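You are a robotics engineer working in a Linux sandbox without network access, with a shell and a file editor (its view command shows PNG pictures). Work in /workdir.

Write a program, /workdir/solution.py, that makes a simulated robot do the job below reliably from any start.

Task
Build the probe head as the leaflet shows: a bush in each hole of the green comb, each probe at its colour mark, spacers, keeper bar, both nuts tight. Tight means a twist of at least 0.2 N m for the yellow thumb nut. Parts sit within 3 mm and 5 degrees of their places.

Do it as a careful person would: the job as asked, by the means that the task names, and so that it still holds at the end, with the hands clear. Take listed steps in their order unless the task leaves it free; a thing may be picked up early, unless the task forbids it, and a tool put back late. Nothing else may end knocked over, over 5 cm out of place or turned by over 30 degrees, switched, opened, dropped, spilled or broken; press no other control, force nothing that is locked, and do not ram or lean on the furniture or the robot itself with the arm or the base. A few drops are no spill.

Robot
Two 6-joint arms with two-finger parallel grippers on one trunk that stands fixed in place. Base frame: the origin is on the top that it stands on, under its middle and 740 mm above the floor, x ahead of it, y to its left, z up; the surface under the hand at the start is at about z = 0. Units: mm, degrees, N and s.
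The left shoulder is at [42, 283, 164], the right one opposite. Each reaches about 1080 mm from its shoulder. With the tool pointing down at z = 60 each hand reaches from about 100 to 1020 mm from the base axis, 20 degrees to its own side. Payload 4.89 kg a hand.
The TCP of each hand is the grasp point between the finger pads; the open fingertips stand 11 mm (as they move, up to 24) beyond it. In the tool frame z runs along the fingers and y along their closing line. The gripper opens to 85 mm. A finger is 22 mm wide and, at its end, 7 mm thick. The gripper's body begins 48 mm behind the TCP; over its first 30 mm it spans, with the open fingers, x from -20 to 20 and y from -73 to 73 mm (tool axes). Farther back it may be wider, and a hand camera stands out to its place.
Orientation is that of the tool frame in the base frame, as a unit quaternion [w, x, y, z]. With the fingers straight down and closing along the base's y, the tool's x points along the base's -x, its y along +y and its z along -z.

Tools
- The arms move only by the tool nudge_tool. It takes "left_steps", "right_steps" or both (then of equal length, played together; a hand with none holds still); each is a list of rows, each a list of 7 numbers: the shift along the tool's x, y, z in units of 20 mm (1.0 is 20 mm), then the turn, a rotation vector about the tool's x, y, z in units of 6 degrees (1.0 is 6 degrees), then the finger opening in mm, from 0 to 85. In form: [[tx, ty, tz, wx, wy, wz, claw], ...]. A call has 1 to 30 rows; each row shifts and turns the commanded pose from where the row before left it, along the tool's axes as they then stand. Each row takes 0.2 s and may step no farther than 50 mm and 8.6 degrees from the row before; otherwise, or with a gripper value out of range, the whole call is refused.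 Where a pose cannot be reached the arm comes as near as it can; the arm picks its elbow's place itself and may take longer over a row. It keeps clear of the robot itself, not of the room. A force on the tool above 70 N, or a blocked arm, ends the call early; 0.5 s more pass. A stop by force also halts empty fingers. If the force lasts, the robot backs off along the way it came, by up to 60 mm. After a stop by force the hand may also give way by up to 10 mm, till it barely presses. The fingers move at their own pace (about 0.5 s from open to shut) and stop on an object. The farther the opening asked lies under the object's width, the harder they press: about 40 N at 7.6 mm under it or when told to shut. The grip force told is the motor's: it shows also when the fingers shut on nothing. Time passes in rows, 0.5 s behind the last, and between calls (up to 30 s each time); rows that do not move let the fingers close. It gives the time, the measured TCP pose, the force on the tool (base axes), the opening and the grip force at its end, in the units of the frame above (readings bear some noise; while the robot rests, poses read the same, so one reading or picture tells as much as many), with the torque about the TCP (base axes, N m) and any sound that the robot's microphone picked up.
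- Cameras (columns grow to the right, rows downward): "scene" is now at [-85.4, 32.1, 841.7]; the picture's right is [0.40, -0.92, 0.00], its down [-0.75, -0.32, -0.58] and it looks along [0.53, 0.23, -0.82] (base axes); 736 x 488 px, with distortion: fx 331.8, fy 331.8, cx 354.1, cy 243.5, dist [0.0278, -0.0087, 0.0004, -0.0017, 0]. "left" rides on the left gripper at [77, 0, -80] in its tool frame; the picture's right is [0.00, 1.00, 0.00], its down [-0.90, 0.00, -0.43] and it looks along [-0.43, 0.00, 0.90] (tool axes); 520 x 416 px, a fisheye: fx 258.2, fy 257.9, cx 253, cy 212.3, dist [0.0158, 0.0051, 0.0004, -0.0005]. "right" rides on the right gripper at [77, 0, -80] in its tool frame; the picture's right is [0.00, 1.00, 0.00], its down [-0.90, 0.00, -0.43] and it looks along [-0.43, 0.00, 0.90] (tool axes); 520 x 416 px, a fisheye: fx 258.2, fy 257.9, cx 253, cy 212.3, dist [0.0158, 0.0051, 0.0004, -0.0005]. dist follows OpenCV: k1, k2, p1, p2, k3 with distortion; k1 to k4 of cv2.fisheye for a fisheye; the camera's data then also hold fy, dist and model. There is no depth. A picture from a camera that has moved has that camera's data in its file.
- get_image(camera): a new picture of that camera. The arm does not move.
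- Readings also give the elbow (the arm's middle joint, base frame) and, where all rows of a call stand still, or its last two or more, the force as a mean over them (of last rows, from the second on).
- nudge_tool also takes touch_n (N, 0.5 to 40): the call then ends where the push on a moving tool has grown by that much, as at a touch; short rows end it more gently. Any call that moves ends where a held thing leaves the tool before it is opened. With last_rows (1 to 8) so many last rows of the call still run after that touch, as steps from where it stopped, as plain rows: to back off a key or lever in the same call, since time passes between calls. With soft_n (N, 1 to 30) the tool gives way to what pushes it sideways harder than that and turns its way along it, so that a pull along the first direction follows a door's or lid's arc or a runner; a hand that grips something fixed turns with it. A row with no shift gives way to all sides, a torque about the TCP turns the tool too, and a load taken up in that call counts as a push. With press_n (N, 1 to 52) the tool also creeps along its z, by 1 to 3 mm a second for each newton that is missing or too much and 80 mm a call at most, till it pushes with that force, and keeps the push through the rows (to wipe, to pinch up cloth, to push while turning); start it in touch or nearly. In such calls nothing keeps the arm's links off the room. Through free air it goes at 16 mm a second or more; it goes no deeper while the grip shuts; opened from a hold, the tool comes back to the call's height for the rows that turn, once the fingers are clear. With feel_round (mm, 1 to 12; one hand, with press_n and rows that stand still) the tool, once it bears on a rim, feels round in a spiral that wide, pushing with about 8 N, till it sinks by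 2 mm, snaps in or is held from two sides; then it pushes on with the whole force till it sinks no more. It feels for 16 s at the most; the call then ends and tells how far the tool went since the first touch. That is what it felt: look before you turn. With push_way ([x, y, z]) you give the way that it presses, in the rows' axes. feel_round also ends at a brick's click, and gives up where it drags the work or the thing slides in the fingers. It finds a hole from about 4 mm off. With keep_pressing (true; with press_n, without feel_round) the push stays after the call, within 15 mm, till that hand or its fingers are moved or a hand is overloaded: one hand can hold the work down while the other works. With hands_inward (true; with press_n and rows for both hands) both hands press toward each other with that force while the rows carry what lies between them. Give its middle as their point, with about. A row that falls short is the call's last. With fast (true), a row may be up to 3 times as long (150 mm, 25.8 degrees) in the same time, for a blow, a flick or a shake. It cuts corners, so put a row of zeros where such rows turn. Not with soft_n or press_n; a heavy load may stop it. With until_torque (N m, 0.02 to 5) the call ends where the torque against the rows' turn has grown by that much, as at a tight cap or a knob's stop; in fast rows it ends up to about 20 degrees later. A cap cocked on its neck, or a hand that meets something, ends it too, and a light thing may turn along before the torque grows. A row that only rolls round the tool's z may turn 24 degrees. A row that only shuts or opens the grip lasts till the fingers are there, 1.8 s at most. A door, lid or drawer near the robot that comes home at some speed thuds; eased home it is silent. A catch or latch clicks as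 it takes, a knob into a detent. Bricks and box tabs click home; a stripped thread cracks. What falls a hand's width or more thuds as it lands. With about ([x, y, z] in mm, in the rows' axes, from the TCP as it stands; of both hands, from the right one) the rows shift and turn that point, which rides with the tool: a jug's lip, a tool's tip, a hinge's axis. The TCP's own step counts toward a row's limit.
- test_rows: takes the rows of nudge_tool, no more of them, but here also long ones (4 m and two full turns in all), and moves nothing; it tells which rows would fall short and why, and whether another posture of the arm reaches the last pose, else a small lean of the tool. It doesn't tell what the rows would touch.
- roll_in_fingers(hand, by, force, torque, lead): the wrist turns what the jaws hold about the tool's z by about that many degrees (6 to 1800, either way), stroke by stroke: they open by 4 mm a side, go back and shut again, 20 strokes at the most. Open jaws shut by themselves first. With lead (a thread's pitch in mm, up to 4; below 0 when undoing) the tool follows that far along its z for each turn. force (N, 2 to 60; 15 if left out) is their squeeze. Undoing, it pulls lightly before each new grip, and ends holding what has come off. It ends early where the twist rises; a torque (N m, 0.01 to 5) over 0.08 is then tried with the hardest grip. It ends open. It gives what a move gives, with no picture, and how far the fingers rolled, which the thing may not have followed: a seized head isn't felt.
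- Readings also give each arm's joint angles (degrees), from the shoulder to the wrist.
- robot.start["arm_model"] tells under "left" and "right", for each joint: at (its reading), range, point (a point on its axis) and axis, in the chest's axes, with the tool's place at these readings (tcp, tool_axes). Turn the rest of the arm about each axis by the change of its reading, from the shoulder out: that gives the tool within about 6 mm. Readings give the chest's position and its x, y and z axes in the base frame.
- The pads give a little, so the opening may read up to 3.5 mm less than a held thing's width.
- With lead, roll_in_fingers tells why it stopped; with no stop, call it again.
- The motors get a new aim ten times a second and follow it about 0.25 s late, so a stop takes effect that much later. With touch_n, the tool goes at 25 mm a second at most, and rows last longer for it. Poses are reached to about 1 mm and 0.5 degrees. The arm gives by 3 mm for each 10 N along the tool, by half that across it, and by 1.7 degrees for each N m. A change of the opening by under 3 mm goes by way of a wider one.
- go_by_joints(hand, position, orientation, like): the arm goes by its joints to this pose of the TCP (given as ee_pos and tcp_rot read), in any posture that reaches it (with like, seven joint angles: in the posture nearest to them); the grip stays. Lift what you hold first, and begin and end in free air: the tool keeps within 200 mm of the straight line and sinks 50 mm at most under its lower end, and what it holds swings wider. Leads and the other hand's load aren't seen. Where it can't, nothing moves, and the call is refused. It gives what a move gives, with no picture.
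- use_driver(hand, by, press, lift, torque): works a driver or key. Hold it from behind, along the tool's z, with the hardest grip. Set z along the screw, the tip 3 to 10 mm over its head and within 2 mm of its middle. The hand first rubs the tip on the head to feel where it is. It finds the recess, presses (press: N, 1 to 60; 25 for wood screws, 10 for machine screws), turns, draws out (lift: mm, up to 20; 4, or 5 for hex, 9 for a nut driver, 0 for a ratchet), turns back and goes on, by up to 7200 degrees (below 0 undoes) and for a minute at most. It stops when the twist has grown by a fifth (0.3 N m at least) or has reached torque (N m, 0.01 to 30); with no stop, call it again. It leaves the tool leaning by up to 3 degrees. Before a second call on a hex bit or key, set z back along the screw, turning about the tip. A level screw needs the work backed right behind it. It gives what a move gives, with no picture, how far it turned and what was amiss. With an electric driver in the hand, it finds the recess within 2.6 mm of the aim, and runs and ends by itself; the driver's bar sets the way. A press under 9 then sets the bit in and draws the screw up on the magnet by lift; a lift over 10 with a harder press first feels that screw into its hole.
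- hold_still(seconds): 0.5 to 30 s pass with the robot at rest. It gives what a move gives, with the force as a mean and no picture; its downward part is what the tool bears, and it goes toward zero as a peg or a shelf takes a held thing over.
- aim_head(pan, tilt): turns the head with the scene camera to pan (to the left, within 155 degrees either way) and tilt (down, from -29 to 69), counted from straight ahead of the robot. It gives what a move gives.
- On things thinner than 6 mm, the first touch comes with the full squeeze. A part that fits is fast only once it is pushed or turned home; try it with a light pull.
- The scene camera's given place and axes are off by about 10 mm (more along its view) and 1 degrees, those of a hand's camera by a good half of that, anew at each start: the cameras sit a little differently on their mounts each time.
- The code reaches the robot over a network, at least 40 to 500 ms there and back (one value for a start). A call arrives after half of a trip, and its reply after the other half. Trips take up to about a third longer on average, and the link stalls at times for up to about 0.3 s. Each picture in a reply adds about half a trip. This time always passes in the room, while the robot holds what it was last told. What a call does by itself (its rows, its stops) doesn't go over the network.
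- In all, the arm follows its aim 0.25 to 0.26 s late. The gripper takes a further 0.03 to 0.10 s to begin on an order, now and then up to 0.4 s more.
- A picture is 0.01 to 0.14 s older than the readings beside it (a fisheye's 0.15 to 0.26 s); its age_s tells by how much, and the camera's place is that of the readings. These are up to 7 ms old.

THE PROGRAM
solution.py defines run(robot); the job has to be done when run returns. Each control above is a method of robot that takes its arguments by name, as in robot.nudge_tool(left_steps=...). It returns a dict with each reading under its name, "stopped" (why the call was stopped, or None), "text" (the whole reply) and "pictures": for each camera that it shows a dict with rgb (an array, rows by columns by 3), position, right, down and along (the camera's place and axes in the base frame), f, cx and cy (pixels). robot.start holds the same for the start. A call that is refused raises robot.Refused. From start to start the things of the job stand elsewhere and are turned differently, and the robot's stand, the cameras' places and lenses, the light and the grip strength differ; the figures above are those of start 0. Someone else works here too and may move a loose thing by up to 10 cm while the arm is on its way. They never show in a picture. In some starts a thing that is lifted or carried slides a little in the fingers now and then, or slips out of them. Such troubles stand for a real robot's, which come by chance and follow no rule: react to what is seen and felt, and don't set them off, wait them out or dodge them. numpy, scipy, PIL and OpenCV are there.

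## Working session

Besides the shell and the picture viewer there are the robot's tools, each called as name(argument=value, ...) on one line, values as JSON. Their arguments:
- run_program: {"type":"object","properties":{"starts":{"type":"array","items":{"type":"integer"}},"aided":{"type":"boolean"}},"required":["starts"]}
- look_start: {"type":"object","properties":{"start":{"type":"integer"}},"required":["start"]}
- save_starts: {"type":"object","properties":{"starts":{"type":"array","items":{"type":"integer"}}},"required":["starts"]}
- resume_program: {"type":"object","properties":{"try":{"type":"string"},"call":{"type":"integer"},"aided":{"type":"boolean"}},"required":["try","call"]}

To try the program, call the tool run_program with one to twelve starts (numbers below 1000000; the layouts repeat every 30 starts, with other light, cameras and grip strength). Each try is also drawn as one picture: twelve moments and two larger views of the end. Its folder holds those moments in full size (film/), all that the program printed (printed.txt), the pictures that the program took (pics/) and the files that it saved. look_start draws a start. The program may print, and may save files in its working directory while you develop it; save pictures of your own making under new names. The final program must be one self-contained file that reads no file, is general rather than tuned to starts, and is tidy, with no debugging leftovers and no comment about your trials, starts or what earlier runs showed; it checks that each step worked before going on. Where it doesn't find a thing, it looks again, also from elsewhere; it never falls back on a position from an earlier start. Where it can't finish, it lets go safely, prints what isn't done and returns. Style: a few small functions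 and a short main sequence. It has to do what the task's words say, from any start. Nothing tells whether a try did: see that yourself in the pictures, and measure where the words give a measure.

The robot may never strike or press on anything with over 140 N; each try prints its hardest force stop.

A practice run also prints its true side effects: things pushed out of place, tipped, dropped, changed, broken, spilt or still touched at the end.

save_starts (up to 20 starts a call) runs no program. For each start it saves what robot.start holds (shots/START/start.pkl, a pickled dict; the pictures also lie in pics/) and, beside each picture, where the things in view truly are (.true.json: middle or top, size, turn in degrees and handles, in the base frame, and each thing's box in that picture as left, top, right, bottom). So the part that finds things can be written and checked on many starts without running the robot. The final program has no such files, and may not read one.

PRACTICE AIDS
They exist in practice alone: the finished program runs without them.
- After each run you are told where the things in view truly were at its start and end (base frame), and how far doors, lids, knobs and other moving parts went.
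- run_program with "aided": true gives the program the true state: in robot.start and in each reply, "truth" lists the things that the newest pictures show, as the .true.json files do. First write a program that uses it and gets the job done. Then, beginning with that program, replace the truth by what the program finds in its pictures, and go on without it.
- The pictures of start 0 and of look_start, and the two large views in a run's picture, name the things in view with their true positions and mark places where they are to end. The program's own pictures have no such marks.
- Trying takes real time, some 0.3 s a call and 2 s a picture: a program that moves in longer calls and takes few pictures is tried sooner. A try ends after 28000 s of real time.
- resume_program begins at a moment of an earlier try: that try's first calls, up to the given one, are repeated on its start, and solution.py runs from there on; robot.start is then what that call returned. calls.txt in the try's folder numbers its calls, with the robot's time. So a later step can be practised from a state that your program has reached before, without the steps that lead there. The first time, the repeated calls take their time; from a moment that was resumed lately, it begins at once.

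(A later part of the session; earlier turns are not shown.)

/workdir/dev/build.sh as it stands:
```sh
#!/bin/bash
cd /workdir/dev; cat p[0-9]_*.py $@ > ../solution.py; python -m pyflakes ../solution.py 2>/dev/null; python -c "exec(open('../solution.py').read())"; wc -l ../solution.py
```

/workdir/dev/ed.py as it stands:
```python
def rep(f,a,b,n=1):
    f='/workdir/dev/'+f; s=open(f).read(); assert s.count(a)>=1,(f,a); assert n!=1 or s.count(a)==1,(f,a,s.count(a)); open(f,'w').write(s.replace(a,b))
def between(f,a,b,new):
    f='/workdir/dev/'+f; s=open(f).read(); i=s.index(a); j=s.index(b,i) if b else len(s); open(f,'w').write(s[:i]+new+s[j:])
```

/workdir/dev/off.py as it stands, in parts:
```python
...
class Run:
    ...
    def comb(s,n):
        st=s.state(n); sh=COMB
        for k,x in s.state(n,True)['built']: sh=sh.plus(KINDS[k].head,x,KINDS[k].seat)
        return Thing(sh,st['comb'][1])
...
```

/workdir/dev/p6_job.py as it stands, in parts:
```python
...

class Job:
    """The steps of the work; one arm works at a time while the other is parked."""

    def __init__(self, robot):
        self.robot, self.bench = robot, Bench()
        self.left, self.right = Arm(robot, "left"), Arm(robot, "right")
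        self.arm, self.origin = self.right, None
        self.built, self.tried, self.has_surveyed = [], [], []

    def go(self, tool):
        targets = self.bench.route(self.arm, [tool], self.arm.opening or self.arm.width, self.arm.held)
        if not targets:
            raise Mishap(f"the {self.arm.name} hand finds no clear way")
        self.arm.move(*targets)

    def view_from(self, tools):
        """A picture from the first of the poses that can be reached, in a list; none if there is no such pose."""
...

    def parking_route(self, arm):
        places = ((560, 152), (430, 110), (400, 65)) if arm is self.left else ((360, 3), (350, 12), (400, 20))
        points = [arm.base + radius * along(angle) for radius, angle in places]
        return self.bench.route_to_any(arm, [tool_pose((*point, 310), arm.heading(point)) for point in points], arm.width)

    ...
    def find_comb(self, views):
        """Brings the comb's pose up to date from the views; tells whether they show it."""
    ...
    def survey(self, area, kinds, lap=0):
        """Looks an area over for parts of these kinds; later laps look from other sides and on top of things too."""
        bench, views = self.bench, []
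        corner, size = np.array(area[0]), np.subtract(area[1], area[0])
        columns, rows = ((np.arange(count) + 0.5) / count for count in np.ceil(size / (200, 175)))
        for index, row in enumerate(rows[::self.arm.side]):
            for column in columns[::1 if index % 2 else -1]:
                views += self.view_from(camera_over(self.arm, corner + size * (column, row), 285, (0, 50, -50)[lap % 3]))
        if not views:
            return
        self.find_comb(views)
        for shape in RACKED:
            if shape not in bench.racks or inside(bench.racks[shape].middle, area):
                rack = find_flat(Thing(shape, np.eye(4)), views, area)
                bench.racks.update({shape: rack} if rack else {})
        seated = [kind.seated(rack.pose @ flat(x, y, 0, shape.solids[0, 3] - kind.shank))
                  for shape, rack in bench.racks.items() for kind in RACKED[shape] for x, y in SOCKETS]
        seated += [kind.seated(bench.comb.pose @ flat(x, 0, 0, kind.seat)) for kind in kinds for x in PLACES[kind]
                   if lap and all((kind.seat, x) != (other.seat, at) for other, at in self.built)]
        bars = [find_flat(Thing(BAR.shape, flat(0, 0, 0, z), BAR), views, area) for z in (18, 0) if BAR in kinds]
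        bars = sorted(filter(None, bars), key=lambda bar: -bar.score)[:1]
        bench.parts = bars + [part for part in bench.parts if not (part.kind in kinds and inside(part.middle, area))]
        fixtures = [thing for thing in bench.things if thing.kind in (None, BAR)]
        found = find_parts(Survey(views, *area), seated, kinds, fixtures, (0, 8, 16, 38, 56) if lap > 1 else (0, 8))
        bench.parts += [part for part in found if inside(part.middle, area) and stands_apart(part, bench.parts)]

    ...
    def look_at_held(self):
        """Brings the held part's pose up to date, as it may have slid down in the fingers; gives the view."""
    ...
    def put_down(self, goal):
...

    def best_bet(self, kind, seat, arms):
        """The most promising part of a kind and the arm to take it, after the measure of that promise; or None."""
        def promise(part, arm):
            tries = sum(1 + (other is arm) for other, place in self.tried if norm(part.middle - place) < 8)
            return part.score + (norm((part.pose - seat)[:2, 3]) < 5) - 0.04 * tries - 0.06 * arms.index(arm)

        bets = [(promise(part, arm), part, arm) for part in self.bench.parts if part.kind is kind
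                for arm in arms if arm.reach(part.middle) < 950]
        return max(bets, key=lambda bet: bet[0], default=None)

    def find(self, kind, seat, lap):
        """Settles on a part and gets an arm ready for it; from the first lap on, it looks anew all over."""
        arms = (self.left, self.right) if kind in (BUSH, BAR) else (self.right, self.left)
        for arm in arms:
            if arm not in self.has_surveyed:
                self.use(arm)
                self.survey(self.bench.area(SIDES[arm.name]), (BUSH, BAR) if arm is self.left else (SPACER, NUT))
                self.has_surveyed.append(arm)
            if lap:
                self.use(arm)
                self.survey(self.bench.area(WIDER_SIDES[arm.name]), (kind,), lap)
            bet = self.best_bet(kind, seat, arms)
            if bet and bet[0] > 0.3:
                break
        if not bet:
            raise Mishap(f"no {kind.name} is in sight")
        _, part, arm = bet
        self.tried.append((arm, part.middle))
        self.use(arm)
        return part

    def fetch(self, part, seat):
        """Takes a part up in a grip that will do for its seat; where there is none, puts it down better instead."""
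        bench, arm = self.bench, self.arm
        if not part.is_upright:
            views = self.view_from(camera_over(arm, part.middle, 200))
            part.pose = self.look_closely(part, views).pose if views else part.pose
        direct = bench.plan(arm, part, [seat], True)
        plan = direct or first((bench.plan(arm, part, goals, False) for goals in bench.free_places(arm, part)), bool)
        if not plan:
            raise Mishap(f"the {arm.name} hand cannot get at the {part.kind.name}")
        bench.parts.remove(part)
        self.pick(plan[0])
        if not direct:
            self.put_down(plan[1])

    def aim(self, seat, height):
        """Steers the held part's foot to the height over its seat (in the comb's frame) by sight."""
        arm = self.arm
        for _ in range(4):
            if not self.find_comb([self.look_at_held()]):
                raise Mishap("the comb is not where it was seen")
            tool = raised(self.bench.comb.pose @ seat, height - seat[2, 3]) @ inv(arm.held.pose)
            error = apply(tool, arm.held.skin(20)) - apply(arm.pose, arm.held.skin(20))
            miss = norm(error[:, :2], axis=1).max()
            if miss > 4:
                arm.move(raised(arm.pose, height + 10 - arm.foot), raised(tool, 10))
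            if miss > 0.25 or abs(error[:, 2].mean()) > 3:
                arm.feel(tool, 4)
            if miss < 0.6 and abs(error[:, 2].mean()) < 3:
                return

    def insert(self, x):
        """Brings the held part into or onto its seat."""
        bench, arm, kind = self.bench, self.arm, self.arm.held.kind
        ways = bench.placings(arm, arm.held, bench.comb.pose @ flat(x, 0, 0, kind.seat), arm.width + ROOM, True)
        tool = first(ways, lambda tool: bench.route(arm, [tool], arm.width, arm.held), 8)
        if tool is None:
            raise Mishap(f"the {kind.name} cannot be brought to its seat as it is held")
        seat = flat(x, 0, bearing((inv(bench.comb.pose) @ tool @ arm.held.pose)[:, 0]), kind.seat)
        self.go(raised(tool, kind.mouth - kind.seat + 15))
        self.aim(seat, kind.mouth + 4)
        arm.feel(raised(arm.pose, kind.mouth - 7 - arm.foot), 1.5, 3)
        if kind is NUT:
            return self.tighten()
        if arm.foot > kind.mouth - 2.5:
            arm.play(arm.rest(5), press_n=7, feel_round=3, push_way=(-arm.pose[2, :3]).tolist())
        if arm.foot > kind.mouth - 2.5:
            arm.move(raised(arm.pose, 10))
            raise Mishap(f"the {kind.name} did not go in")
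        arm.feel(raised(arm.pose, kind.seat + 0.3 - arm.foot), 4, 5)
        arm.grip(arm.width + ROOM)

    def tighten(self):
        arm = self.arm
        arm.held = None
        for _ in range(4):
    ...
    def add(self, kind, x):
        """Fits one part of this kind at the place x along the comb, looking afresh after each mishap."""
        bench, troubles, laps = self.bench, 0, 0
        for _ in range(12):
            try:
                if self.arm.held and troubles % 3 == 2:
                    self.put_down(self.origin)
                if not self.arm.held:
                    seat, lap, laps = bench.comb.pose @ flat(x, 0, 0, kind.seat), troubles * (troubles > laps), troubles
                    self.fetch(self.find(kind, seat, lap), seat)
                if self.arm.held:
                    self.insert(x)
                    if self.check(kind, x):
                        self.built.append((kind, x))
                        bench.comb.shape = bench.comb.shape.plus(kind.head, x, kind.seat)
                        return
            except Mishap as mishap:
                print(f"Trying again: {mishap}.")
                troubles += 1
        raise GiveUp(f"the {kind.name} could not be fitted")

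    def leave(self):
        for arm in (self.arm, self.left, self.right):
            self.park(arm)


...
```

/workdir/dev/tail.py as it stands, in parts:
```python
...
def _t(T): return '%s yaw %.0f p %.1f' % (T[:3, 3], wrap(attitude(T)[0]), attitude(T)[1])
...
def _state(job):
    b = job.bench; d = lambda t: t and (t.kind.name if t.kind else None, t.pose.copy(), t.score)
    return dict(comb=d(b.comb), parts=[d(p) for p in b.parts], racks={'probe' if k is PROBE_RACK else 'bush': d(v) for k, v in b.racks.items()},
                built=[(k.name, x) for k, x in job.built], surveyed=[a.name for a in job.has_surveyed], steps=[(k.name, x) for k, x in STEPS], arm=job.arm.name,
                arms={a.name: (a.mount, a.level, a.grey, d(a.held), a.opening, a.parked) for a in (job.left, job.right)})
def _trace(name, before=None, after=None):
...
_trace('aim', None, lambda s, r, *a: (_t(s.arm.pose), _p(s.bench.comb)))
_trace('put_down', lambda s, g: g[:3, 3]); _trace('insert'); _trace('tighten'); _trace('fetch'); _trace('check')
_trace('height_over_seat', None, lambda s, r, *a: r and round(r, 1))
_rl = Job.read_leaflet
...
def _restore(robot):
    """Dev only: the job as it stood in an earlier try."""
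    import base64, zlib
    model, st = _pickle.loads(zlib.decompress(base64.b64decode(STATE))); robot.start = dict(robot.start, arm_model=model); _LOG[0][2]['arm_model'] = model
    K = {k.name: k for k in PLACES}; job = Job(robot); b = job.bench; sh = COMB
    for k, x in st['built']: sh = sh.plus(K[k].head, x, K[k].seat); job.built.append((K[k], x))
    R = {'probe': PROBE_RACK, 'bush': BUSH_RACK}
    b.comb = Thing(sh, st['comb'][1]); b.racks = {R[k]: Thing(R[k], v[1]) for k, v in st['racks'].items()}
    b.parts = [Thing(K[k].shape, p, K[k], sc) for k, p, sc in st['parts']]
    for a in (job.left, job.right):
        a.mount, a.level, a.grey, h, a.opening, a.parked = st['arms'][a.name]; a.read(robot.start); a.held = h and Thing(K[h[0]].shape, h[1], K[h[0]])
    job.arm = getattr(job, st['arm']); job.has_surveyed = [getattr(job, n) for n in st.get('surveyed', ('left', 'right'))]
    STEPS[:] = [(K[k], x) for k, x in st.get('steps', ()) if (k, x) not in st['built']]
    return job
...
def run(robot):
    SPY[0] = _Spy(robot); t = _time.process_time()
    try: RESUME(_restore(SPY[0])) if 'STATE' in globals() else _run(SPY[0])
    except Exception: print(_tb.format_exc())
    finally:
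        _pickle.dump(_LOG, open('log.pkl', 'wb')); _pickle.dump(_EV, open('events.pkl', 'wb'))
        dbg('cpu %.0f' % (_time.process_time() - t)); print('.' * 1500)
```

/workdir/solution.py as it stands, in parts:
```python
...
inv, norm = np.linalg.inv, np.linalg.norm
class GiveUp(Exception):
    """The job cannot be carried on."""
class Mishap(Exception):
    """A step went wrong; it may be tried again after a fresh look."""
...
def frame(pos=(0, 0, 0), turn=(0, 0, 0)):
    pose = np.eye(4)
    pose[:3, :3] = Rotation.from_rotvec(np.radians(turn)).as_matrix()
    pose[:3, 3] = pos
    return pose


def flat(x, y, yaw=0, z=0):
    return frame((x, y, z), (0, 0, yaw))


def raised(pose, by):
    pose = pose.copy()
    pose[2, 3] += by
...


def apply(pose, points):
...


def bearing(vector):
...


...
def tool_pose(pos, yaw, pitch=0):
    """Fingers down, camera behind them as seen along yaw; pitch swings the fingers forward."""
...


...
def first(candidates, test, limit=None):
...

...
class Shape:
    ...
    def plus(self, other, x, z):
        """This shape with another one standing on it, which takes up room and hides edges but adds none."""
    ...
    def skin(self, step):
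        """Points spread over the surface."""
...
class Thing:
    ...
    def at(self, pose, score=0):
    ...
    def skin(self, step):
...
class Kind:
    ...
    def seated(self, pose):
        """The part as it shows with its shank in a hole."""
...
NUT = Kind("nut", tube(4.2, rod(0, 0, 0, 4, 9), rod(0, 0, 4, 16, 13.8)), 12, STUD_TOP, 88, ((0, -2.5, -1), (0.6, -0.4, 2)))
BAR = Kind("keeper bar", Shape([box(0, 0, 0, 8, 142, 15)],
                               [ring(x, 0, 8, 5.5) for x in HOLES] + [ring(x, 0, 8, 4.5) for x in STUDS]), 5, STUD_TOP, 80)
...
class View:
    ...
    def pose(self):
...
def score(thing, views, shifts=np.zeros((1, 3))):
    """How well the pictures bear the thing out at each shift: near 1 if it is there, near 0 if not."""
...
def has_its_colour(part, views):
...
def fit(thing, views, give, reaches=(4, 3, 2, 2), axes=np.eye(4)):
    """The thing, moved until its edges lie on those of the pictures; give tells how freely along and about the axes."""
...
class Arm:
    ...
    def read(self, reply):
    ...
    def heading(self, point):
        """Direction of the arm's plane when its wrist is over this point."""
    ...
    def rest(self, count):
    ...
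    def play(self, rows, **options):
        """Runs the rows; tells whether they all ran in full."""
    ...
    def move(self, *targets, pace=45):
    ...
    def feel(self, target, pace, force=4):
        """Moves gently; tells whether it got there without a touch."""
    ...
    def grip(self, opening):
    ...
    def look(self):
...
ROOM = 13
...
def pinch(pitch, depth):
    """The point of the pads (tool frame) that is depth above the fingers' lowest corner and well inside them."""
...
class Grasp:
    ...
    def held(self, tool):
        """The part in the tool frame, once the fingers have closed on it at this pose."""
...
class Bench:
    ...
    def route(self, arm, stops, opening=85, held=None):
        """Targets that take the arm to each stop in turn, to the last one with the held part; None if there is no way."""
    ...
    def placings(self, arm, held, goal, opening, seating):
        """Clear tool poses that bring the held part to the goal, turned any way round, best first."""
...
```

View /tmp/a.png

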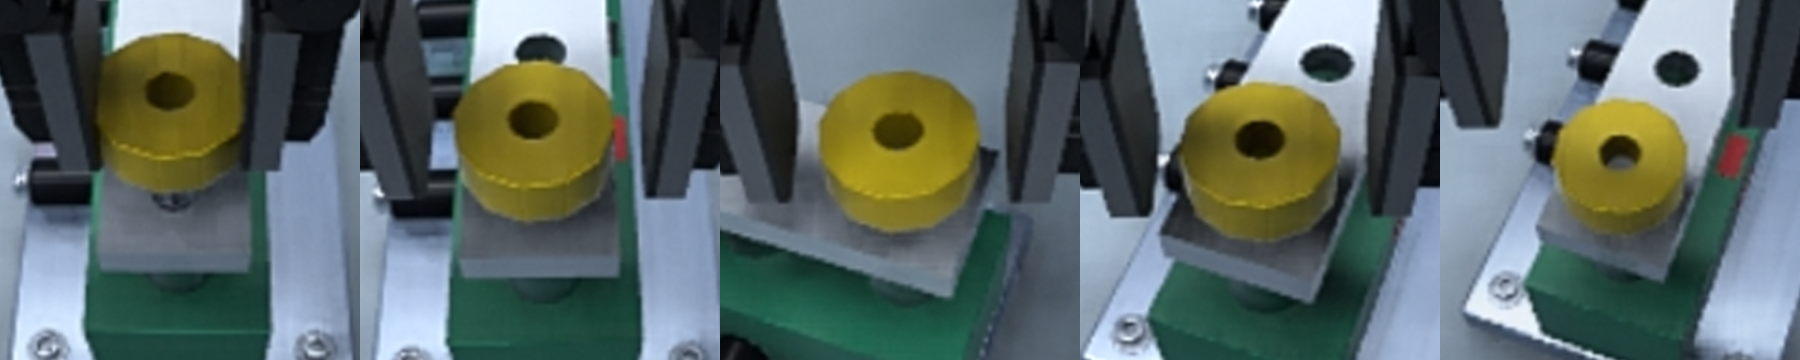

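```bash
cd /workdir; export OMP_NUM_THREADS=1; for d in runs/007* runs/009* runs/010*; do echo $d $(stat -c %y $d/solution.py | cut -c12-19) $(stat -c %y $d/printed.txt | cut -c12-19) $(tail -1 $d/calls.txt); done; cat > /tmp/e.py <<'E'
exec(open('dev/ed.py').read())
between('p6_job.py',"        seated += [kind.seated(bench.comb.pose","        bars = [find_flat","")
between('p6_job.py','    def aim(','    def leave(','''    def aim(self, seat, height):
        """Steers the held part's foot by sight to this height, over its seat (given in the comb's frame)."""
        arm = self.arm
        for _ in range(4):
            if not self.find_comb([self.look_at_held()]) and not self.find_comb(self.view_over(self.bench.comb.middle)):
                raise Mishap("the comb is not where it was seen")
            tool = raised(self.bench.comb.pose @ seat, height - seat[2, 3]) @ inv(arm.held.pose)
            error = apply(tool, arm.held.skin(20)) - apply(arm.pose, arm.held.skin(20))
            miss, drop = norm(error[:, :2], axis=1).max(), abs(error[:, 2].mean())
            if miss > 4:
                self.go(raised(tool, 10))
            if miss > 0.3 or drop > 3:
                arm.feel(tool, 4)
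            if miss < 1 and drop < 3:
                return

    def insert(self, x):
        """Brings the held part into or onto its seat and lets go of it."""
        bench, arm, kind = self.bench, self.arm, self.arm.held.kind
        ways = bench.placings(arm, arm.held, bench.comb.pose @ flat(x, 0, 0, kind.seat), arm.width + ROOM, True)
        tool = first(ways, lambda tool: bench.route(arm, [tool], arm.width, arm.held), 8)
        if tool is None:
            raise Mishap(f"the {kind.name} cannot be brought to its seat as it is held")
        seat = flat(x, 0, bearing((inv(bench.comb.pose) @ tool @ arm.held.pose)[:, 0]), kind.seat)
        self.go(raised(tool, kind.mouth - kind.seat + 15))
        self.aim(seat, kind.mouth + 4)
        arm.feel(raised(arm.pose, kind.mouth - 7 - arm.foot), 1.5, 3)
        if arm.foot > kind.mouth - kind.lead_in:
            arm.play(arm.rest(5), press_n=7, feel_round=3, push_way=(-arm.pose[2, :3]).tolist())
        if arm.foot > kind.mouth - kind.lead_in:
            arm.move(raised(arm.pose, 10))
            raise Mishap(f"the {kind.name} did not go in")
        if kind is NUT:
            self.screw_down(x, arm.foot - kind.seat)
        else:
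            arm.feel(raised(arm.pose, kind.seat + 0.3 - arm.foot), 4, 5)
        arm.grip(arm.width + ROOM if arm.held else arm.opening)

    def screw_down(self, x, height):
        """Turns the nut between the fingers, which stands this high over its seat, until it is tight."""
        arm = self.arm
        arm.held, arm.opening, lowest = None, NUT.width + ROOM, arm.pose[2, 3] - height - 2
        for _ in range(4):
            turn = np.clip(360 * (arm.pose[2, 3] - lowest) / THREAD_LEAD, 90, 1800)
            reply = arm.read(self.robot.roll_in_fingers(hand=arm.name, by=turn, lead=THREAD_LEAD, torque=NUT_TORQUE))
            if "rose to the torque" in (reply["stopped"] or ""):
                return self.tight.append(x)

    def screw_again(self, x, height):
        """Goes back to a nut on its stud that is not home and tight; one that has jammed is first turned back."""
        arm, nut = self.arm, self.bench.comb.pose @ flat(x, 0, 0, NUT.seat + height)
        tool = tool_pose(nut[:3, 3], arm.heading(nut[:3, 3])) @ frame((0, 0, -NUT.grip - pinch(0, 6)[2]))
        arm.opening = NUT.width + ROOM
        self.go(raised(tool, 20))
        if not arm.feel(tool, 4):
            raise Mishap("the fingers met something beside the nut")
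        if x in self.tight:
            self.tight.remove(x)
            arm.read(self.robot.roll_in_fingers(hand=arm.name, by=-540, lead=-THREAD_LEAD, force=40))
        self.screw_down(x, height + arm.pose[2, 3] - tool[2, 3])

    def inspect(self, kind, x):
        """Draws the hand back and tells how far over its seat a part of this kind shows; None if there is none."""
        arm, views, heights = self.arm, [], np.arange(-2, kind.mouth - kind.seat + 2, 0.5)
        arm.move(raised(arm.pose, 35), pace=12)
        for turn in (None, 70, -70):
            seat = self.bench.comb.pose @ flat(x, 0, 0, kind.seat)
            if turn:
                views += self.view_over(seat[:3, 3], turn)
            elif norm((arm.pose - seat)[:2, 3]) < 80:
                views.append(arm.look())
            if views and self.find_comb(views):
                part = kind.seated(self.bench.comb.pose @ flat(x, 0, 0, kind.seat))
                height = heights[score(part, views, np.outer(heights, (0, 0, 1))).argmax()]
                part = fit(part.at(raised(part.pose, height)), views, (0.5, 0.5, 1, 0, 0, 0), (2, 2))
                is_there = part.score > 0.3 and (kind is BAR or has_its_colour(part, views))
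                if is_there and (part.pose[2, 3] < kind.seat + 2.5 or turn == -70):
                    return part.pose[2, 3] - kind.seat

    def add(self, kind, x):
        """Fits one part of this kind at the place x along the comb, looking afresh after each mishap."""
        bench, troubles, laps, is_fresh = self.bench, 0, 0, True
        for _ in range(16):
            try:
                if self.arm.held and troubles % 3 == 2:
                    self.put_down(self.origin)
                height = None if self.arm.held or is_fresh else self.inspect(kind, x)
                if height is not None and height < 3 and (kind is not NUT or x in self.tight):
                    self.built.append((kind, x))
                    bench.comb.shape = bench.comb.shape.plus(kind.head, x, kind.seat)
                    return
                is_fresh, seat = False, bench.comb.pose @ flat(x, 0, 0, kind.seat)
                if height is not None and kind is NUT:
                    self.screw_again(x, height)
                    continue
                if height is not None:
                    self.fetch(kind.seated(raised(seat, height)), seat)
                elif not self.arm.held:
                    lap, laps = troubles * (troubles > laps), troubles
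                    self.fetch(self.find(kind, seat, lap), seat)
                if self.arm.held:
                    self.insert(x)
                else:
                    is_fresh = True
            except Mishap as mishap:
                print(f"Trying again: {mishap}.")
                troubles += 1
        raise GiveUp(f"the {kind.name} could not be fitted")

''')
rep('p6_job.py',"        bench.parts.remove(part)\n","        bench.parts = [other for other in bench.parts if other is not part]\n")
rep('p6_job.py',"self.built, self.tried, self.has_surveyed = [], [], []","self.built, self.tight, self.tried, self.has_surveyed = [], [], [], []")
rep('p6_job.py',"return part.score + (norm((part.pose - seat)[:2, 3]) < 5) - 0.04","return part.score - 0.04")
rep('p6_job.py',"best_bet(self, kind, seat, arms)","best_bet(self, kind, arms)")
rep('p6_job.py',"self.best_bet(kind, seat, arms)","self.best_bet(kind, arms)")
rep('p6_job.py',"def find(self, kind, seat, lap)","def find(self, kind, lap)")
rep('p6_job.py',"self.find(kind, seat, lap)","self.find(kind, lap)")
rep('p6_job.py',"    def parking_route(",'''    def view_over(self, point, turn=0):
        """A picture from close over a point of the comb, in a list."""
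        return self.view_from(tool_pose((*point[:2], 190), self.arm.heading(point) + turn + more, pitch)
                              for pitch in (0, -20) for more in (0, 30, -30))

    def parking_route(''')
rep('p6_job.py',"class Job:","THREAD_LEAD, NUT_TORQUE = 1.25, 0.35\n\n\nclass Job:")
rep('p6_job.py',"kind.mouth - kind.lead_in","kind.mouth - (1.5 if kind is NUT else 2.5)",0)
rep('tail.py',"_trace('tighten'); _trace('fetch'); _trace('check')","_trace('screw_down', None, lambda s, r, *a: (_t(s.arm.pose), s.tight)); _trace('screw_again', lambda s, *a: a); _trace('fetch')")
rep('tail.py',"_trace('height_over_seat',","_trace('inspect',")
rep('tail.py',"surveyed=[a.name","tight=list(job.tight), surveyed=[a.name")
rep('tail.py',"    STEPS[:] = [(K[k]","    job.tight = st.get('tight', []); STEPS[:] = [(K[k]")
rep('tail.py',"print('.' * 1500)","print('.' * 1600)")
E
python /tmp/e.py; dev/build.sh tail.py; sed -n '/def make_room/,/def aim/p' dev/p6_job.py
```

```text
runs/007_start0 16:02:33 16:07:38 116 197.5 s get_image
runs/007_start1 16:03:16 16:06:56 97 125.0 s get_image
runs/007_start10 16:01:46 16:05:54 98 135.8 s get_image
runs/007_start12 16:01:17 16:06:08 115 158.8 s get_image
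runs/007_start16 16:02:33 16:07:24 111 179.2 s get_image
runs/007_start19 16:02:23 16:05:24 160 67.4 s get_image
runs/007_start3 16:03:00 16:07:26 114 166.2 s get_image
runs/007_start5 16:01:17 16:06:00 99 161.2 s get_image
runs/007_start6 16:02:39 16:06:49 108 134.2 s test_rows
runs/009_start0 18:47:27 19:03:49 507 760.3 s nudge_tool
runs/009_start6 18:47:06 19:07:04 528 860.6 s nudge_tool
runs/010_start0 19:19:06 19:29:15 224 515.3 s get_image
1352 ../solution.py
    def make_room(self):
        """Carries the comb a little way if it stands too near an arm's base to be worked on."""
        bench, arm = self.bench, self.arm
        for _ in range(5):
            if bench.suits(bench.comb.pose, self.left, self.right, 8):
                return
            self.survey(bench.comb.pose[:2, 3] + ((-170, -260), (230, 260)), (BUSH, SPACER, NUT, BAR))
            start = bench.comb.pose
            tools = sorted((tool_pose((*start[:2, 3], 64), bearing(start[:, 0]) + turn, pitch) for turn in (0, 180)
                            for pitch in (0, -15, -30)), key=arm.effort)
            ways = ((tool, goal @ inv(start) @ tool) for goal in bench.comb_places(self.left, self.right) for tool in tools)
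            way = first(ways, lambda way: bench.is_clear(arm, way[0], 66) and bench.route(arm, way, 66), 60)
            if way:
                self.carry_comb(*way)

    def carry_comb(self, tool, goal):
        arm, comb = self.arm, self.bench.comb
        arm.opening = 66
        self.go(raised(tool, 50))
        if not self.find_comb([arm.look()]) or norm((self.bench.comb.pose - comb.pose)[:3, 3]) > 5:
            return
        if arm.feel(tool, 5, 6):
            arm.grip(0)
            if 40 < arm.width < 47:
                arm.move(raised(tool, 16), pace=4)
                if arm.play(arm.rows(arm.path([arm.pose, raised(goal, arm.pose[2, 3] - tool[2, 3])], 10))):
                    arm.feel(raised(goal, 2), 3, 15)
                while arm.load > 8 and arm.pose[2, 3] > tool[2, 3] - 6:
                    arm.move(raised(arm.pose, -3), pace=1)
                self.bench.comb = comb.at(flat(*arm.pose[:2, 3], bearing((arm.pose @ inv(tool) @ comb.pose)[:, 0])))
            arm.grip(66)
        arm.move(raised(arm.pose, 100))
        self.find_comb([arm.look()])

    def look_closely(self, part, views):
        """The part as the views show it now; a mishap if it is not there."""
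        axes, turns = flat(0, 0, bearing(part.pose[:3, 2])), (0,) if abs(part.pose[2, 2]) > 0.7 else range(-15, 16, 5)
        give = (3, 3, 0.3, 0, 0, 0) if part.is_upright else (3, 3, 1, 0, 2, 8)
        if part.kind is BAR:
            give, turns = (3, 3, 1, 0, 0, 3), (-2, 0, 2)
        seen = follow(part, views, give, 7, turns, axes)
        if seen.score < 0.3 or part.kind.tints and not has_its_colour(seen, views):
            raise Mishap(f"the {part.kind.name} is not where it was seen")
        return seen

    def pick(self, grasp):
        arm = self.arm
        arm.opening = grasp.width + ROOM
        self.go(raised(grasp.tool, 40))
        views = [arm.look()]
        grasp.follow(self.look_closely(grasp.part, views))
        if norm((grasp.tool - arm.pose)[:2, 3]) > 2:
            arm.move(raised(grasp.tool, 30))
        if not arm.feel(grasp.tool, 5):
            raise Mishap(f"the fingers met something beside the {grasp.part.kind.name}")
        grasp.follow(self.look_closely(grasp.part, views + [arm.look()]))
        if norm((grasp.tool - arm.pose)[:3, 3]) > 0.6:
            arm.feel(grasp.tool, 2)
        held, self.origin = grasp.held(arm.pose), grasp.part.pose
        arm.grip(0)
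        if not -4 < arm.width - grasp.width < 1.5:
            arm.grip(grasp.width + ROOM)
            raise Mishap(f"the fingers did not close on the {held.kind.name}")
        arm.held = held
        arm.move(raised(arm.pose, held.kind.shank + 10), pace=12)

    def look_at_held(self):
        """Brings the held part's pose up to date, as it may have slid down in the fingers; gives the view."""
        arm, slides = self.arm, np.arange(0, 12, 0.5)
        view = arm.look()
        held = arm.held.at(view.tool @ arm.held.pose)
        slide = slides[(score(held, [view], np.outer(slides, (0, 0, -1))) - slides / 100).argmax()]
        give = (0.5, 0.5, 1, 0.1, 1, 0.3) if held.kind is BAR else (0, 0.5, 0.3, 0, 0, 0)
        held = fit(held.at(raised(held.pose, -slide)), [view], give, (2, 2), flat(0, 0, attitude(view.tool)[0]))
        arm.held = held.at(inv(view.tool) @ held.pose, held.score)
        return view.mask(held)

    def put_down(self, goal):
        arm, opening = self.arm, self.arm.width + ROOM
        tool = first(self.bench.placings(arm, arm.held, goal, opening, False),
                     lambda tool: self.bench.route(arm, [tool], arm.width, arm.held), 8)
        if tool is None:
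            raise Mishap(f"there is no way to put the {arm.held.kind.name} down")
        goal, part = tool @ arm.held.pose, arm.held
        self.go(raised(tool, 15 + part.kind.shank))
        self.look_at_held()
        if arm.feel(raised(goal @ inv(arm.held.pose), 4), 5):
            arm.feel(raised(arm.pose, -8), 1, 2)
        arm.grip(opening)
        arm.move(raised(arm.pose, 30), pace=10)
        self.bench.parts.append(part.at(goal, 0.9))

    def best_bet(self, kind, arms):
        """The most promising part of a kind and the arm to take it, after the measure of that promise; or None."""
        def promise(part, arm):
            tries = sum(1 + (other is arm) for other, place in self.tried if norm(part.middle - place) < 8)
            return part.score - 0.04 * tries - 0.06 * arms.index(arm)

        bets = [(promise(part, arm), part, arm) for part in self.bench.parts if part.kind is kind
                for arm in arms if arm.reach(part.middle) < 950]
        return max(bets, key=lambda bet: bet[0], default=None)

    def find(self, kind, lap):
        """Settles on a part and gets an arm ready for it; from the first lap on, it looks anew all over."""
        arms = (self.left, self.right) if kind in (BUSH, BAR) else (self.right, self.left)
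        for arm in arms:
            if arm not in self.has_surveyed:
                self.use(arm)
                self.survey(self.bench.area(SIDES[arm.name]), (BUSH, BAR) if arm is self.left else (SPACER, NUT))
                self.has_surveyed.append(arm)
            if lap:
                self.use(arm)
                self.survey(self.bench.area(WIDER_SIDES[arm.name]), (kind,), lap)
            bet = self.best_bet(kind, arms)
            if bet and bet[0] > 0.3:
                break
        if not bet:
            raise Mishap(f"no {kind.name} is in sight")
        _, part, arm = bet
        self.tried.append((arm, part.middle))
        self.use(arm)
        return part

    def fetch(self, part, seat):
        """Takes a part up in a grip that will do for its seat; where there is none, puts it down better instead."""
        bench, arm = self.bench, self.arm
        if not part.is_upright:
            views = self.view_from(camera_over(arm, part.middle, 200))
            part.pose = self.look_closely(part, views).pose if views else part.pose
        direct = bench.plan(arm, part, [seat], True)
        plan = direct or first((bench.plan(arm, part, goals, False) for goals in bench.free_places(arm, part)), bool)
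        if not plan:
            raise Mishap(f"the {arm.name} hand cannot get at the {part.kind.name}")
        bench.parts = [other for other in bench.parts if other is not part]
        self.pick(plan[0])
        if not direct:
            self.put_down(plan[1])

    def aim(self, seat, height):
```

run_program(starts=[0,1,5,6,7,10,12,15,16,19], aided=true)

```text
start 0: the program ran to its end; ended at 1165 s after 577 calls; force stops 0; side effects: none; picture: runs/011_start0/film.png
truly, at the start (base frame, mm): green probe comb middle [255.0, 216.0, 49.0], turned -49.0 degrees; insulating bush middle [368.0, 575.0, 29.0], turned -90.0 degrees; red contact probe middle [368.0, -5.0, 50.0], turned -90.0 degrees; insulating bush middle [368.0, 515.0, 29.0], turned -90.0 degrees; black contact probe middle [428.0, -5.0, 50.0], turned -90.0 degrees; insulating bush middle [395.0, 391.0, 19.0], turned -128.0 degrees; red contact probe middle [368.0, -65.0, 50.0], turned -90.0 degrees; insulating bush middle [487.0, 615.0, 19.0], turned -148.0 degrees; black contact probe middle [428.0, -65.0, 50.0], turned -90.0 degrees; insulating bush middle [428.0, 515.0, 29.0], turned -90.0 degrees; red contact probe middle [368.0, -125.0, 50.0], turned -90.0 degrees; insulating bush middle [468.0, 396.0, 19.0], turned -79.0 degrees; black contact probe middle [428.0, -125.0, 50.0], turned -90.0 degrees; keeper bar middle [298.0, 555.0, 22.0], turned -90.0 degrees; steel spacer middle [331.0, 16.0, 20.0], turned -5.0 degrees; steel spacer middle [236.0, -33.0, 12.0], turned 174.0 degrees
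truly, at the end (base frame, mm): green probe comb middle [294.0, 164.0, 49.0], turned -9.0 degrees; red contact probe middle [348.0, 156.0, 62.0], turned -146.0 degrees; black contact probe middle [382.0, 150.0, 62.0], turned -141.0 degrees; insulating bush middle [348.0, 156.0, 47.0], turned -166.0 degrees; red contact probe middle [275.0, 167.0, 62.0], turned -140.0 degrees; black contact probe middle [241.0, 172.0, 62.0], turned -128.0 degrees; red contact probe middle [205.0, 178.0, 62.0], turned -127.0 degrees; insulating bush middle [382.0, 150.0, 47.0], turned -105.0 degrees; black contact probe middle [312.0, 162.0, 62.0], turned -127.0 degrees; keeper bar middle [293.0, 165.0, 84.0], turned 171.0 degrees; steel spacer middle [419.0, 144.0, 68.0], turned 13.0 degrees; yellow thumb nut middle [420.0, 144.0, 96.0], turned 80.0 degrees; yellow thumb nut middle [167.0, 184.0, 96.0], turned -115.0 degrees; teal t-shirt middle [330.0, -478.0, 48.0], its own corners (two of the hem, then the upper outer ends) [[339.0, -572.0, 7.0], [312.0, -468.0, 6.0], [460.0, -559.0, 16.0], [271.0, -547.0, 5.0]], the middle of its top edge [363.0, -368.0, 9.0], 12% lying open; laundry bin middle [353.0, -470.0, 45.0], turned 0.0 degrees; probe kit board middle [358.0, -106.0, 27.0], turned -90.0 degrees
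0.1 0. ] s0.00', 26.0) 
#563 992s look_at_held held [ 0.8  0.2 30.6] r [-0.   0.1  0. ] s0.54 
#565 994s look_at_held held [ 0.8  0.3 30.7] r [0.  0.1 0. ] s0.54 
#567 996s look_at_held held [ 0.8  0.2 30.6] r [0.  0.1 0. ] s0.55 
#568 998s aim ('[420.7 145.6 131.5] yaw -9 p 0.4', '[293.2 165.2  -0. ] t0 s0.50') 
   #569 1000s ['insert'] nudge z 127.4 [-0.5  0.2 -0.3] stopped in row 6 (right hand): TOUCH
   #570 1060s ['screw_down'] roll_ z 124.9 [-0.4  0.1 -0.3] fingers rolled: 1000.0 | strokes: 7
   #571 1120s ['screw_down'] roll_ z 122.7 [ 0.9  0.4 -0.3] fingers rolled: 900.0 | strokes: 6
   #572 1155s ['screw_down'] roll_ z 121.6 [-0.1  0.4 -0.6] fingers rolled: 274.0 | strokes: 4 | stopped: the twist at the wrist rose to the torque asked for
#572 1155s screw_down ('[420.6 144.7 121. ] yaw 13 p -0.4', [-128, 128]) 
#575 1158s inspect -0.3 
The probe head is built.
#577 1165s cpu 71
.............................................................................................................................................................................................................................................................................................................................................................................................................................................................................................................................................................................................................................................................................................................................................................................................................................................................................................................................................................................................................................................................................................................................................................................................................................................................................................................................................................................................................................................................................................................................................................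...................................................................................................

start 1: the program ran to its end; ended at 1825 s after 1235 calls; force stops 0; side effects: none; picture: runs/011_start1/film.png
truly, at the start (base frame, mm): green probe comb middle [244.0, 66.0, 49.0], turned -8.0 degrees; insulating bush middle [350.0, 515.0, 27.0], turned -83.0 degrees; red contact probe middle [318.0, -105.0, 50.0], turned -90.0 degrees; insulating bush middle [318.0, 415.0, 29.0], turned -90.0 degrees; black contact probe middle [378.0, -105.0, 50.0], turned -90.0 degrees; insulating bush middle [337.0, 296.0, 19.0], turned 159.0 degrees; red contact probe middle [318.0, -165.0, 50.0], turned -90.0 degrees; insulating bush middle [426.0, 538.0, 10.0], turned 151.0 degrees; black contact probe middle [378.0, -165.0, 50.0], turned -90.0 degrees; insulating bush middle [443.0, 440.0, 19.0], turned -14.0 degrees; red contact probe middle [318.0, -225.0, 50.0], turned -90.0 degrees; insulating bush middle [418.0, 280.0, 10.0], turned 99.0 degrees; black contact probe middle [378.0, -225.0, 50.0], turned -90.0 degrees; keeper bar middle [248.0, 455.0, 22.0], turned -90.0 degrees; steel spacer middle [109.0, -51.0, 12.0], turned -17.0 degrees; steel spacer middle [245.0, -129.0, 20.0], turned 170.0 degrees
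truly, at the end (base frame, mm): green probe comb middle [244.0, 66.0, 49.0], turned -8.0 degrees; insulating bush middle [261.0, 63.0, 47.0], turned -177.0 degrees; red contact probe middle [318.0, -105.0, 50.0], turned -90.0 degrees; insulating bush middle [155.0, 79.0, 47.0], turned -123.0 degrees; black contact probe middle [378.0, -105.0, 50.0], turned -90.0 degrees; insulating bush middle [227.0, 69.0, 47.0], turned 150.0 degrees; red contact probe middle [318.0, -165.0, 50.0], turned -90.0 degrees; insulating bush middle [426.0, 538.0, 10.0], turned 151.0 degrees; black contact probe middle [378.0, -165.0, 50.0], turned -90.0 degrees; insulating bush middle [190.0, 73.0, 47.0], turned -52.0 degrees; red contact probe middle [318.0, -225.0, 50.0], turned -90.0 degrees; insulating bush middle [296.0, 58.0, 47.0], turned -166.0 degrees; black contact probe middle [378.0, -225.0, 50.0], turned -90.0 degrees; keeper bar middle [248.0, 455.0, 22.0], turned -90.0 degrees; steel spacer middle [109.0, -51.0, 12.0], turned -17.0 degrees; steel spacer middle [245.0, -129.0, 20.0], turned 170.0 degrees
) buT177_32(225,69) (21 cpu)
Trying again: the bush is not where it was seen.
#1052 1548s inspect None 
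#1085 1576s survey buT81_57(425,538) buT177_32(259,64) buT178_30(224,69) (20 cpu)
#1130 1640s survey buT81_57(425,538) buT176_31(225,68) buT179_30(190,74) (23 cpu)
#1136 1678s look_closely d [0.2 0.  0.7] s0.58 
#1137 1678s pick ('left', 'bush [190.4  74.5  95.5] t177 s0.30', '[176.8  82.2  98.3] yaw -31 p 30.0')
Trying again: the bush is not where it was seen.
#1148 1695s inspect None 
#1181 1725s survey buT81_48(425,538) buT179_33(259,63) buT179_30(225,69) (21 cpu)
#1226 1788s survey buT81_48(425,538) buT178_30(226,68) (21 cpu)
#1229 1813s look_closely d [0.3 0.4 0.7] s0.52 
#1230 1813s pick ('right', 'bush [226.5  68.7  95.5] t178 s0.31', '[211.1  67.1  98.3] yaw 7 p 30.0')
Trying again: the bush is not where it was seen.
Not done: the bush could not be fitted.
#1235 1825s cpu 519
................................................................................................................................................................................................................................................................................................................................................................................................................................................................................................................................................................................................................................................................................................................................................................................................................................................................................................................................................................................................................................................................................................................................................................................................................................................................................................................................................................................................................................................................................................................................................................................................................................................................

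start 5: the program ran to its end; ended at 2597 s after 1514 calls; force stops 0; side effects: none; picture: runs/011_start5/film.png
truly, at the start (base frame, mm): green probe comb middle [329.0, 218.0, 49.0], turned -102.0 degrees; insulating bush middle [368.0, 575.0, 29.0], turned -90.0 degrees; red contact probe middle [368.0, -5.0, 50.0], turned -90.0 degrees; insulating bush middle [368.0, 515.0, 29.0], turned -90.0 degrees; black contact probe middle [428.0, -5.0, 50.0], turned -90.0 degrees; insulating bush middle [368.0, 455.0, 29.0], turned -90.0 degrees; red contact probe middle [368.0, -65.0, 50.0], turned -90.0 degrees; insulating bush middle [461.0, 568.0, 29.0], turned -153.0 degrees; black contact probe middle [428.0, -65.0, 50.0], turned -90.0 degrees; insulating bush middle [428.0, 515.0, 29.0], turned -90.0 degrees; red contact probe middle [368.0, -125.0, 50.0], turned -90.0 degrees; insulating bush middle [475.0, 407.0, 19.0], turned 133.0 degrees; black contact probe middle [428.0, -125.0, 50.0], turned -90.0 degrees; keeper bar middle [298.0, 555.0, 22.0], turned -90.0 degrees; steel spacer middle [312.0, 14.0, 20.0], turned -37.0 degrees; steel spacer middle [241.0, -71.0, 8.0], turned 88.0 degrees
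truly, at the end (base frame, mm): green probe comb middle [329.0, 218.0, 49.0], turned -102.0 degrees; insulating bush middle [480.0, 162.0, 19.0], turned -163.0 degrees; red contact probe middle [368.0, -5.0, 50.0], turned -90.0 degrees; insulating bush middle [333.0, 235.0, 47.0], turned -33.0 degrees; black contact probe middle [428.0, -5.0, 50.0], turned -90.0 degrees; insulating bush middle [340.0, 271.0, 47.0], turned -37.0 degrees; red contact probe middle [368.0, -65.0, 50.0], turned -90.0 degrees; insulating bush middle [318.0, 166.0, 47.0], turned 64.0 degrees; black contact probe middle [428.0, -65.0, 50.0], turned -90.0 degrees; insulating bush middle [348.0, 307.0, 47.0], turned -45.0 degrees; red contact probe middle [368.0, -125.0, 50.0], turned -90.0 degrees; insulating bush middle [326.0, 201.0, 47.0], turned 3.0 degrees; black contact probe middle [428.0, -125.0, 50.0], turned -90.0 degrees; keeper bar middle [298.0, 555.0, 22.0], turned -90.0 degrees; steel spacer middle [312.0, 14.0, 20.0], turned -37.0 degrees; steel spacer middle [241.0, -71.0, 8.0], turned 88.0 degrees
ush is in sight.
#957 1626s inspect None 
#991 1674s survey buT178_35(327,200) buT179_31(319,165) (21 cpu)
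#1045 1755s survey  (24 cpu)
Trying again: no bush is in sight.
#1052 1790s inspect None 
#1089 1842s survey  (21 cpu)
#1137 1918s survey  (24 cpu)
Trying again: no bush is in sight.
#1144 1956s inspect None 
#1181 2006s survey  (19 cpu)
#1231 2081s survey  (24 cpu)
Trying again: no bush is in sight.
#1238 2117s inspect None 
#1272 2166s survey buT74_36(319,122) buT179_34(326,200) buT179_31(319,165) (21 cpu)
#1326 2246s survey  (23 cpu)
Trying again: no bush is in sight.
#1333 2279s inspect None 
#1370 2330s survey  (22 cpu)
#1418 2406s survey  (24 cpu)
Trying again: no bush is in sight.
#1425 2443s inspect None 
#1462 2493s survey buT176_32(319,166) (21 cpu)
#1512 2571s survey  (24 cpu)
Trying again: no bush is in sight.
Not done: the bush could not be fitted.
#1514 2597s cpu 666
................................................................................................................................................................................................................................................................................................................................................................................................................................................................................................................................................................................................................................................................................................................................................................................................................................................................................................................................................................................................................................................................................................................................................................................................................................................................................................................................................................................................................................................................................................................................................................................................................................................................

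start 6: the program ran to its end; ended at 1036 s after 686 calls; force stops 0; side effects: ph bush is still touched; picture: runs/011_start6/film.png
truly, at the start (base frame, mm): green probe comb middle [135.0, 131.0, 49.0], turned -9.0 degrees; insulating bush middle [268.0, 475.0, 29.0], turned -90.0 degrees; red contact probe middle [268.0, -105.0, 50.0], turned -90.0 degrees; insulating bush middle [268.0, 415.0, 29.0], turned -90.0 degrees; black contact probe middle [328.0, -105.0, 50.0], turned -90.0 degrees; insulating bush middle [268.0, 355.0, 29.0], turned -90.0 degrees; red contact probe middle [268.0, -165.0, 50.0], turned -90.0 degrees; insulating bush middle [374.0, 512.0, 19.0], turned 85.0 degrees; black contact probe middle [328.0, -165.0, 50.0], turned -90.0 degrees; insulating bush middle [368.0, 372.0, 19.0], turned 76.0 degrees; red contact probe middle [268.0, -225.0, 50.0], turned -90.0 degrees; insulating bush middle [387.0, 325.0, 19.0], turned 105.0 degrees; black contact probe middle [328.0, -225.0, 50.0], turned -90.0 degrees; keeper bar middle [198.0, 455.0, 22.0], turned -90.0 degrees; steel spacer middle [93.0, -93.0, 12.0], turned -145.0 degrees; steel spacer middle [188.0, -193.0, 20.0], turned 15.0 degrees
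truly, at the end (base frame, mm): green probe comb middle [223.0, 130.0, 49.0], turned -9.0 degrees; insulating bush middle [-434.0, 682.0, 285.0], turned -126.0 degrees; red contact probe middle [268.0, -105.0, 50.0], turned -90.0 degrees; insulating bush middle [186.0, 215.0, 10.0], turned 63.0 degrees; black contact probe middle [328.0, -105.0, 50.0], turned -90.0 degrees; insulating bush middle [133.0, 143.0, 47.0], turned -113.0 degrees; red contact probe middle [268.0, -165.0, 50.0], turned -90.0 degrees; insulating bush middle [164.0, 140.0, 67.0], turned 16.0 degrees; black contact probe middle [328.0, -165.0, 50.0], turned -90.0 degrees; insulating bush middle [372.0, 372.0, 20.0], turned 70.0 degrees; red contact probe middle [268.0, -225.0, 50.0], turned -90.0 degrees; insulating bush middle [382.0, 326.0, 10.0], turned 95.0 degrees; black contact probe middle [328.0, -225.0, 50.0], turned -90.0 degrees; keeper bar middle [198.0, 455.0, 22.0], turned -90.0 degrees; steel spacer middle [93.0, -93.0, 12.0], turned -145.0 degrees; steel spacer middle [188.0, -193.0, 20.0], turned 15.0 degrees
ge z 119.5 [ 2.4 -1.   2.4] stopped in row 2 (left hand): TOUCH
#677 1009s look_at_held held [ 6.7  0.  48.6] r [ 0.  23.7 -0. ] s0.48 
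   #678 1010s ['aim'] nudge z 119.6 [ 1.6 -0.9  0.6] stopped in row 2 (left hand): TOUCH
#679 1010s look_at_held held [ 6.7  0.1 48.7] r [ 0.  23.7 -0. ] s0.50 
   #680 1012s ['aim'] nudge z 119.6 [ 1.1  0.  -0.4] stopped in row 2 (left hand): TOUCH
#680 1012s aim ('[156.8 139.7 120.3] yaw -9 p 23.6', '[223.1 129.8  -0. ] t0 s0.59') 
   #681 1013s ['insert'] nudge z 119.1 [0.1 0.5 0.7] stopped in row 2 (left hand): TOUCH
   #682 1022s ['insert'] nudge z 102.0 [0.6 0.1 1. ] the left tool went since the first touch: [8.7, -0.9, -16.8] | stopped in row 5 (left hand): it sank and bears again, or is held from two sides; the commanded pose is now the measured one
Trying again: the bush did not go in.
Not done: the bush could not be fitted.
#686 1036s cpu 190
................................................................................................................................................................................................................................................................................................................................................................................................................................................................................................................................................................................................................................................................................................................................................................................................................................................................................................................................................................................................................................................................................................................................................................................................................................................................................................................................................................................................................................................................................................................................................................................................................................................................

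start 7: the program ran to its end; ended at 1077 s after 562 calls; force stops 0; side effects: none; picture: runs/011_start7/film.png
truly, at the start (base frame, mm): green probe comb middle [286.0, 76.0, 49.0], turned -2.0 degrees; insulating bush middle [368.0, 475.0, 29.0], turned -90.0 degrees; red contact probe middle [368.0, -105.0, 50.0], turned -90.0 degrees; insulating bush middle [368.0, 415.0, 29.0], turned -90.0 degrees; black contact probe middle [428.0, -105.0, 50.0], turned -90.0 degrees; insulating bush middle [400.0, 296.0, 19.0], turned -141.0 degrees; red contact probe middle [368.0, -165.0, 50.0], turned -90.0 degrees; insulating bush middle [428.0, 475.0, 29.0], turned -90.0 degrees; black contact probe middle [428.0, -165.0, 50.0], turned -90.0 degrees; insulating bush middle [484.0, 400.0, 19.0], turned 50.0 degrees; red contact probe middle [368.0, -225.0, 50.0], turned -90.0 degrees; insulating bush middle [490.0, 325.0, 19.0], turned 46.0 degrees; black contact probe middle [428.0, -225.0, 50.0], turned -90.0 degrees; keeper bar middle [298.0, 455.0, 22.0], turned -90.0 degrees; steel spacer middle [263.0, -145.0, 20.0], turned 180.0 degrees; steel spacer middle [168.0, -165.0, 12.0], turned -78.0 degrees
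truly, at the end (base frame, mm): green probe comb middle [286.0, 75.0, 49.0], turned -2.0 degrees; insulating bush middle [268.0, 75.0, 47.0], turned -131.0 degrees; red contact probe middle [195.0, 78.0, 62.0], turned -122.0 degrees; black contact probe middle [376.0, 72.0, 62.0], turned -112.0 degrees; insulating bush middle [339.0, 73.0, 47.0], turned -142.0 degrees; red contact probe middle [267.0, 75.0, 62.0], turned -120.0 degrees; insulating bush middle [232.0, 77.0, 47.0], turned -118.0 degrees; black contact probe middle [232.0, 77.0, 62.0], turned -113.0 degrees; insulating bush middle [376.0, 71.0, 47.0], turned 34.0 degrees; red contact probe middle [340.0, 72.0, 62.0], turned -119.0 degrees; insulating bush middle [303.0, 74.0, 47.0], turned 35.0 degrees; black contact probe middle [303.0, 74.0, 62.0], turned -104.0 degrees; keeper bar middle [285.0, 75.0, 84.0], turned 178.0 degrees; steel spacer middle [413.0, 71.0, 68.0], turned 154.0 degrees; yellow thumb nut middle [414.0, 70.0, 96.0], turned -3.0 degrees; yellow thumb nut middle [158.0, 80.0, 96.0], turned -91.0 degrees
  0.2 -0.2] s0.81 
#546 904s pick ('held [ 0.2  0.  29.3] r [ 0.  -0.2  0. ] s0.00', 25.1) 
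#550 908s look_at_held held [ 0.2 -0.1 29.4] r [ 0.  -0.2  0. ] s0.56 
#552 910s look_at_held held [ 0.2 -0.2 29.5] r [ 0.  -0.2  0. ] s0.57 
#553 912s aim ('[415.5  71.3 131.4] yaw -2 p -0.3', '[286.8  75.6   0. ] t0 s0.42') 
   #554 914s ['insert'] nudge z 124.1 [ 0.1 -1.1 -0.7] stopped in row 6 (right hand): TOUCH
   #555 974s ['screw_down'] roll_ z 120.6 [-0.4  0.8  0.3] fingers rolled: 1010.0 | strokes: 7
   #556 1034s ['screw_down'] roll_ z 116.6 [ 0.2 -0.9 -0.7] fingers rolled: 900.0 | strokes: 6
   #557 1068s ['screw_down'] roll_ z 115.5 [ 0.7 -0.3  0.6] fingers rolled: 273.0 | strokes: 4 | stopped: the twist at the wrist rose to the torque asked for
#557 1068s screw_down ('[413.7  70.1 116. ] yaw 20 p 1.0', [-128, 128]) 
#560 1071s inspect 0.4 
The probe head is built.
#562 1077s cpu 68
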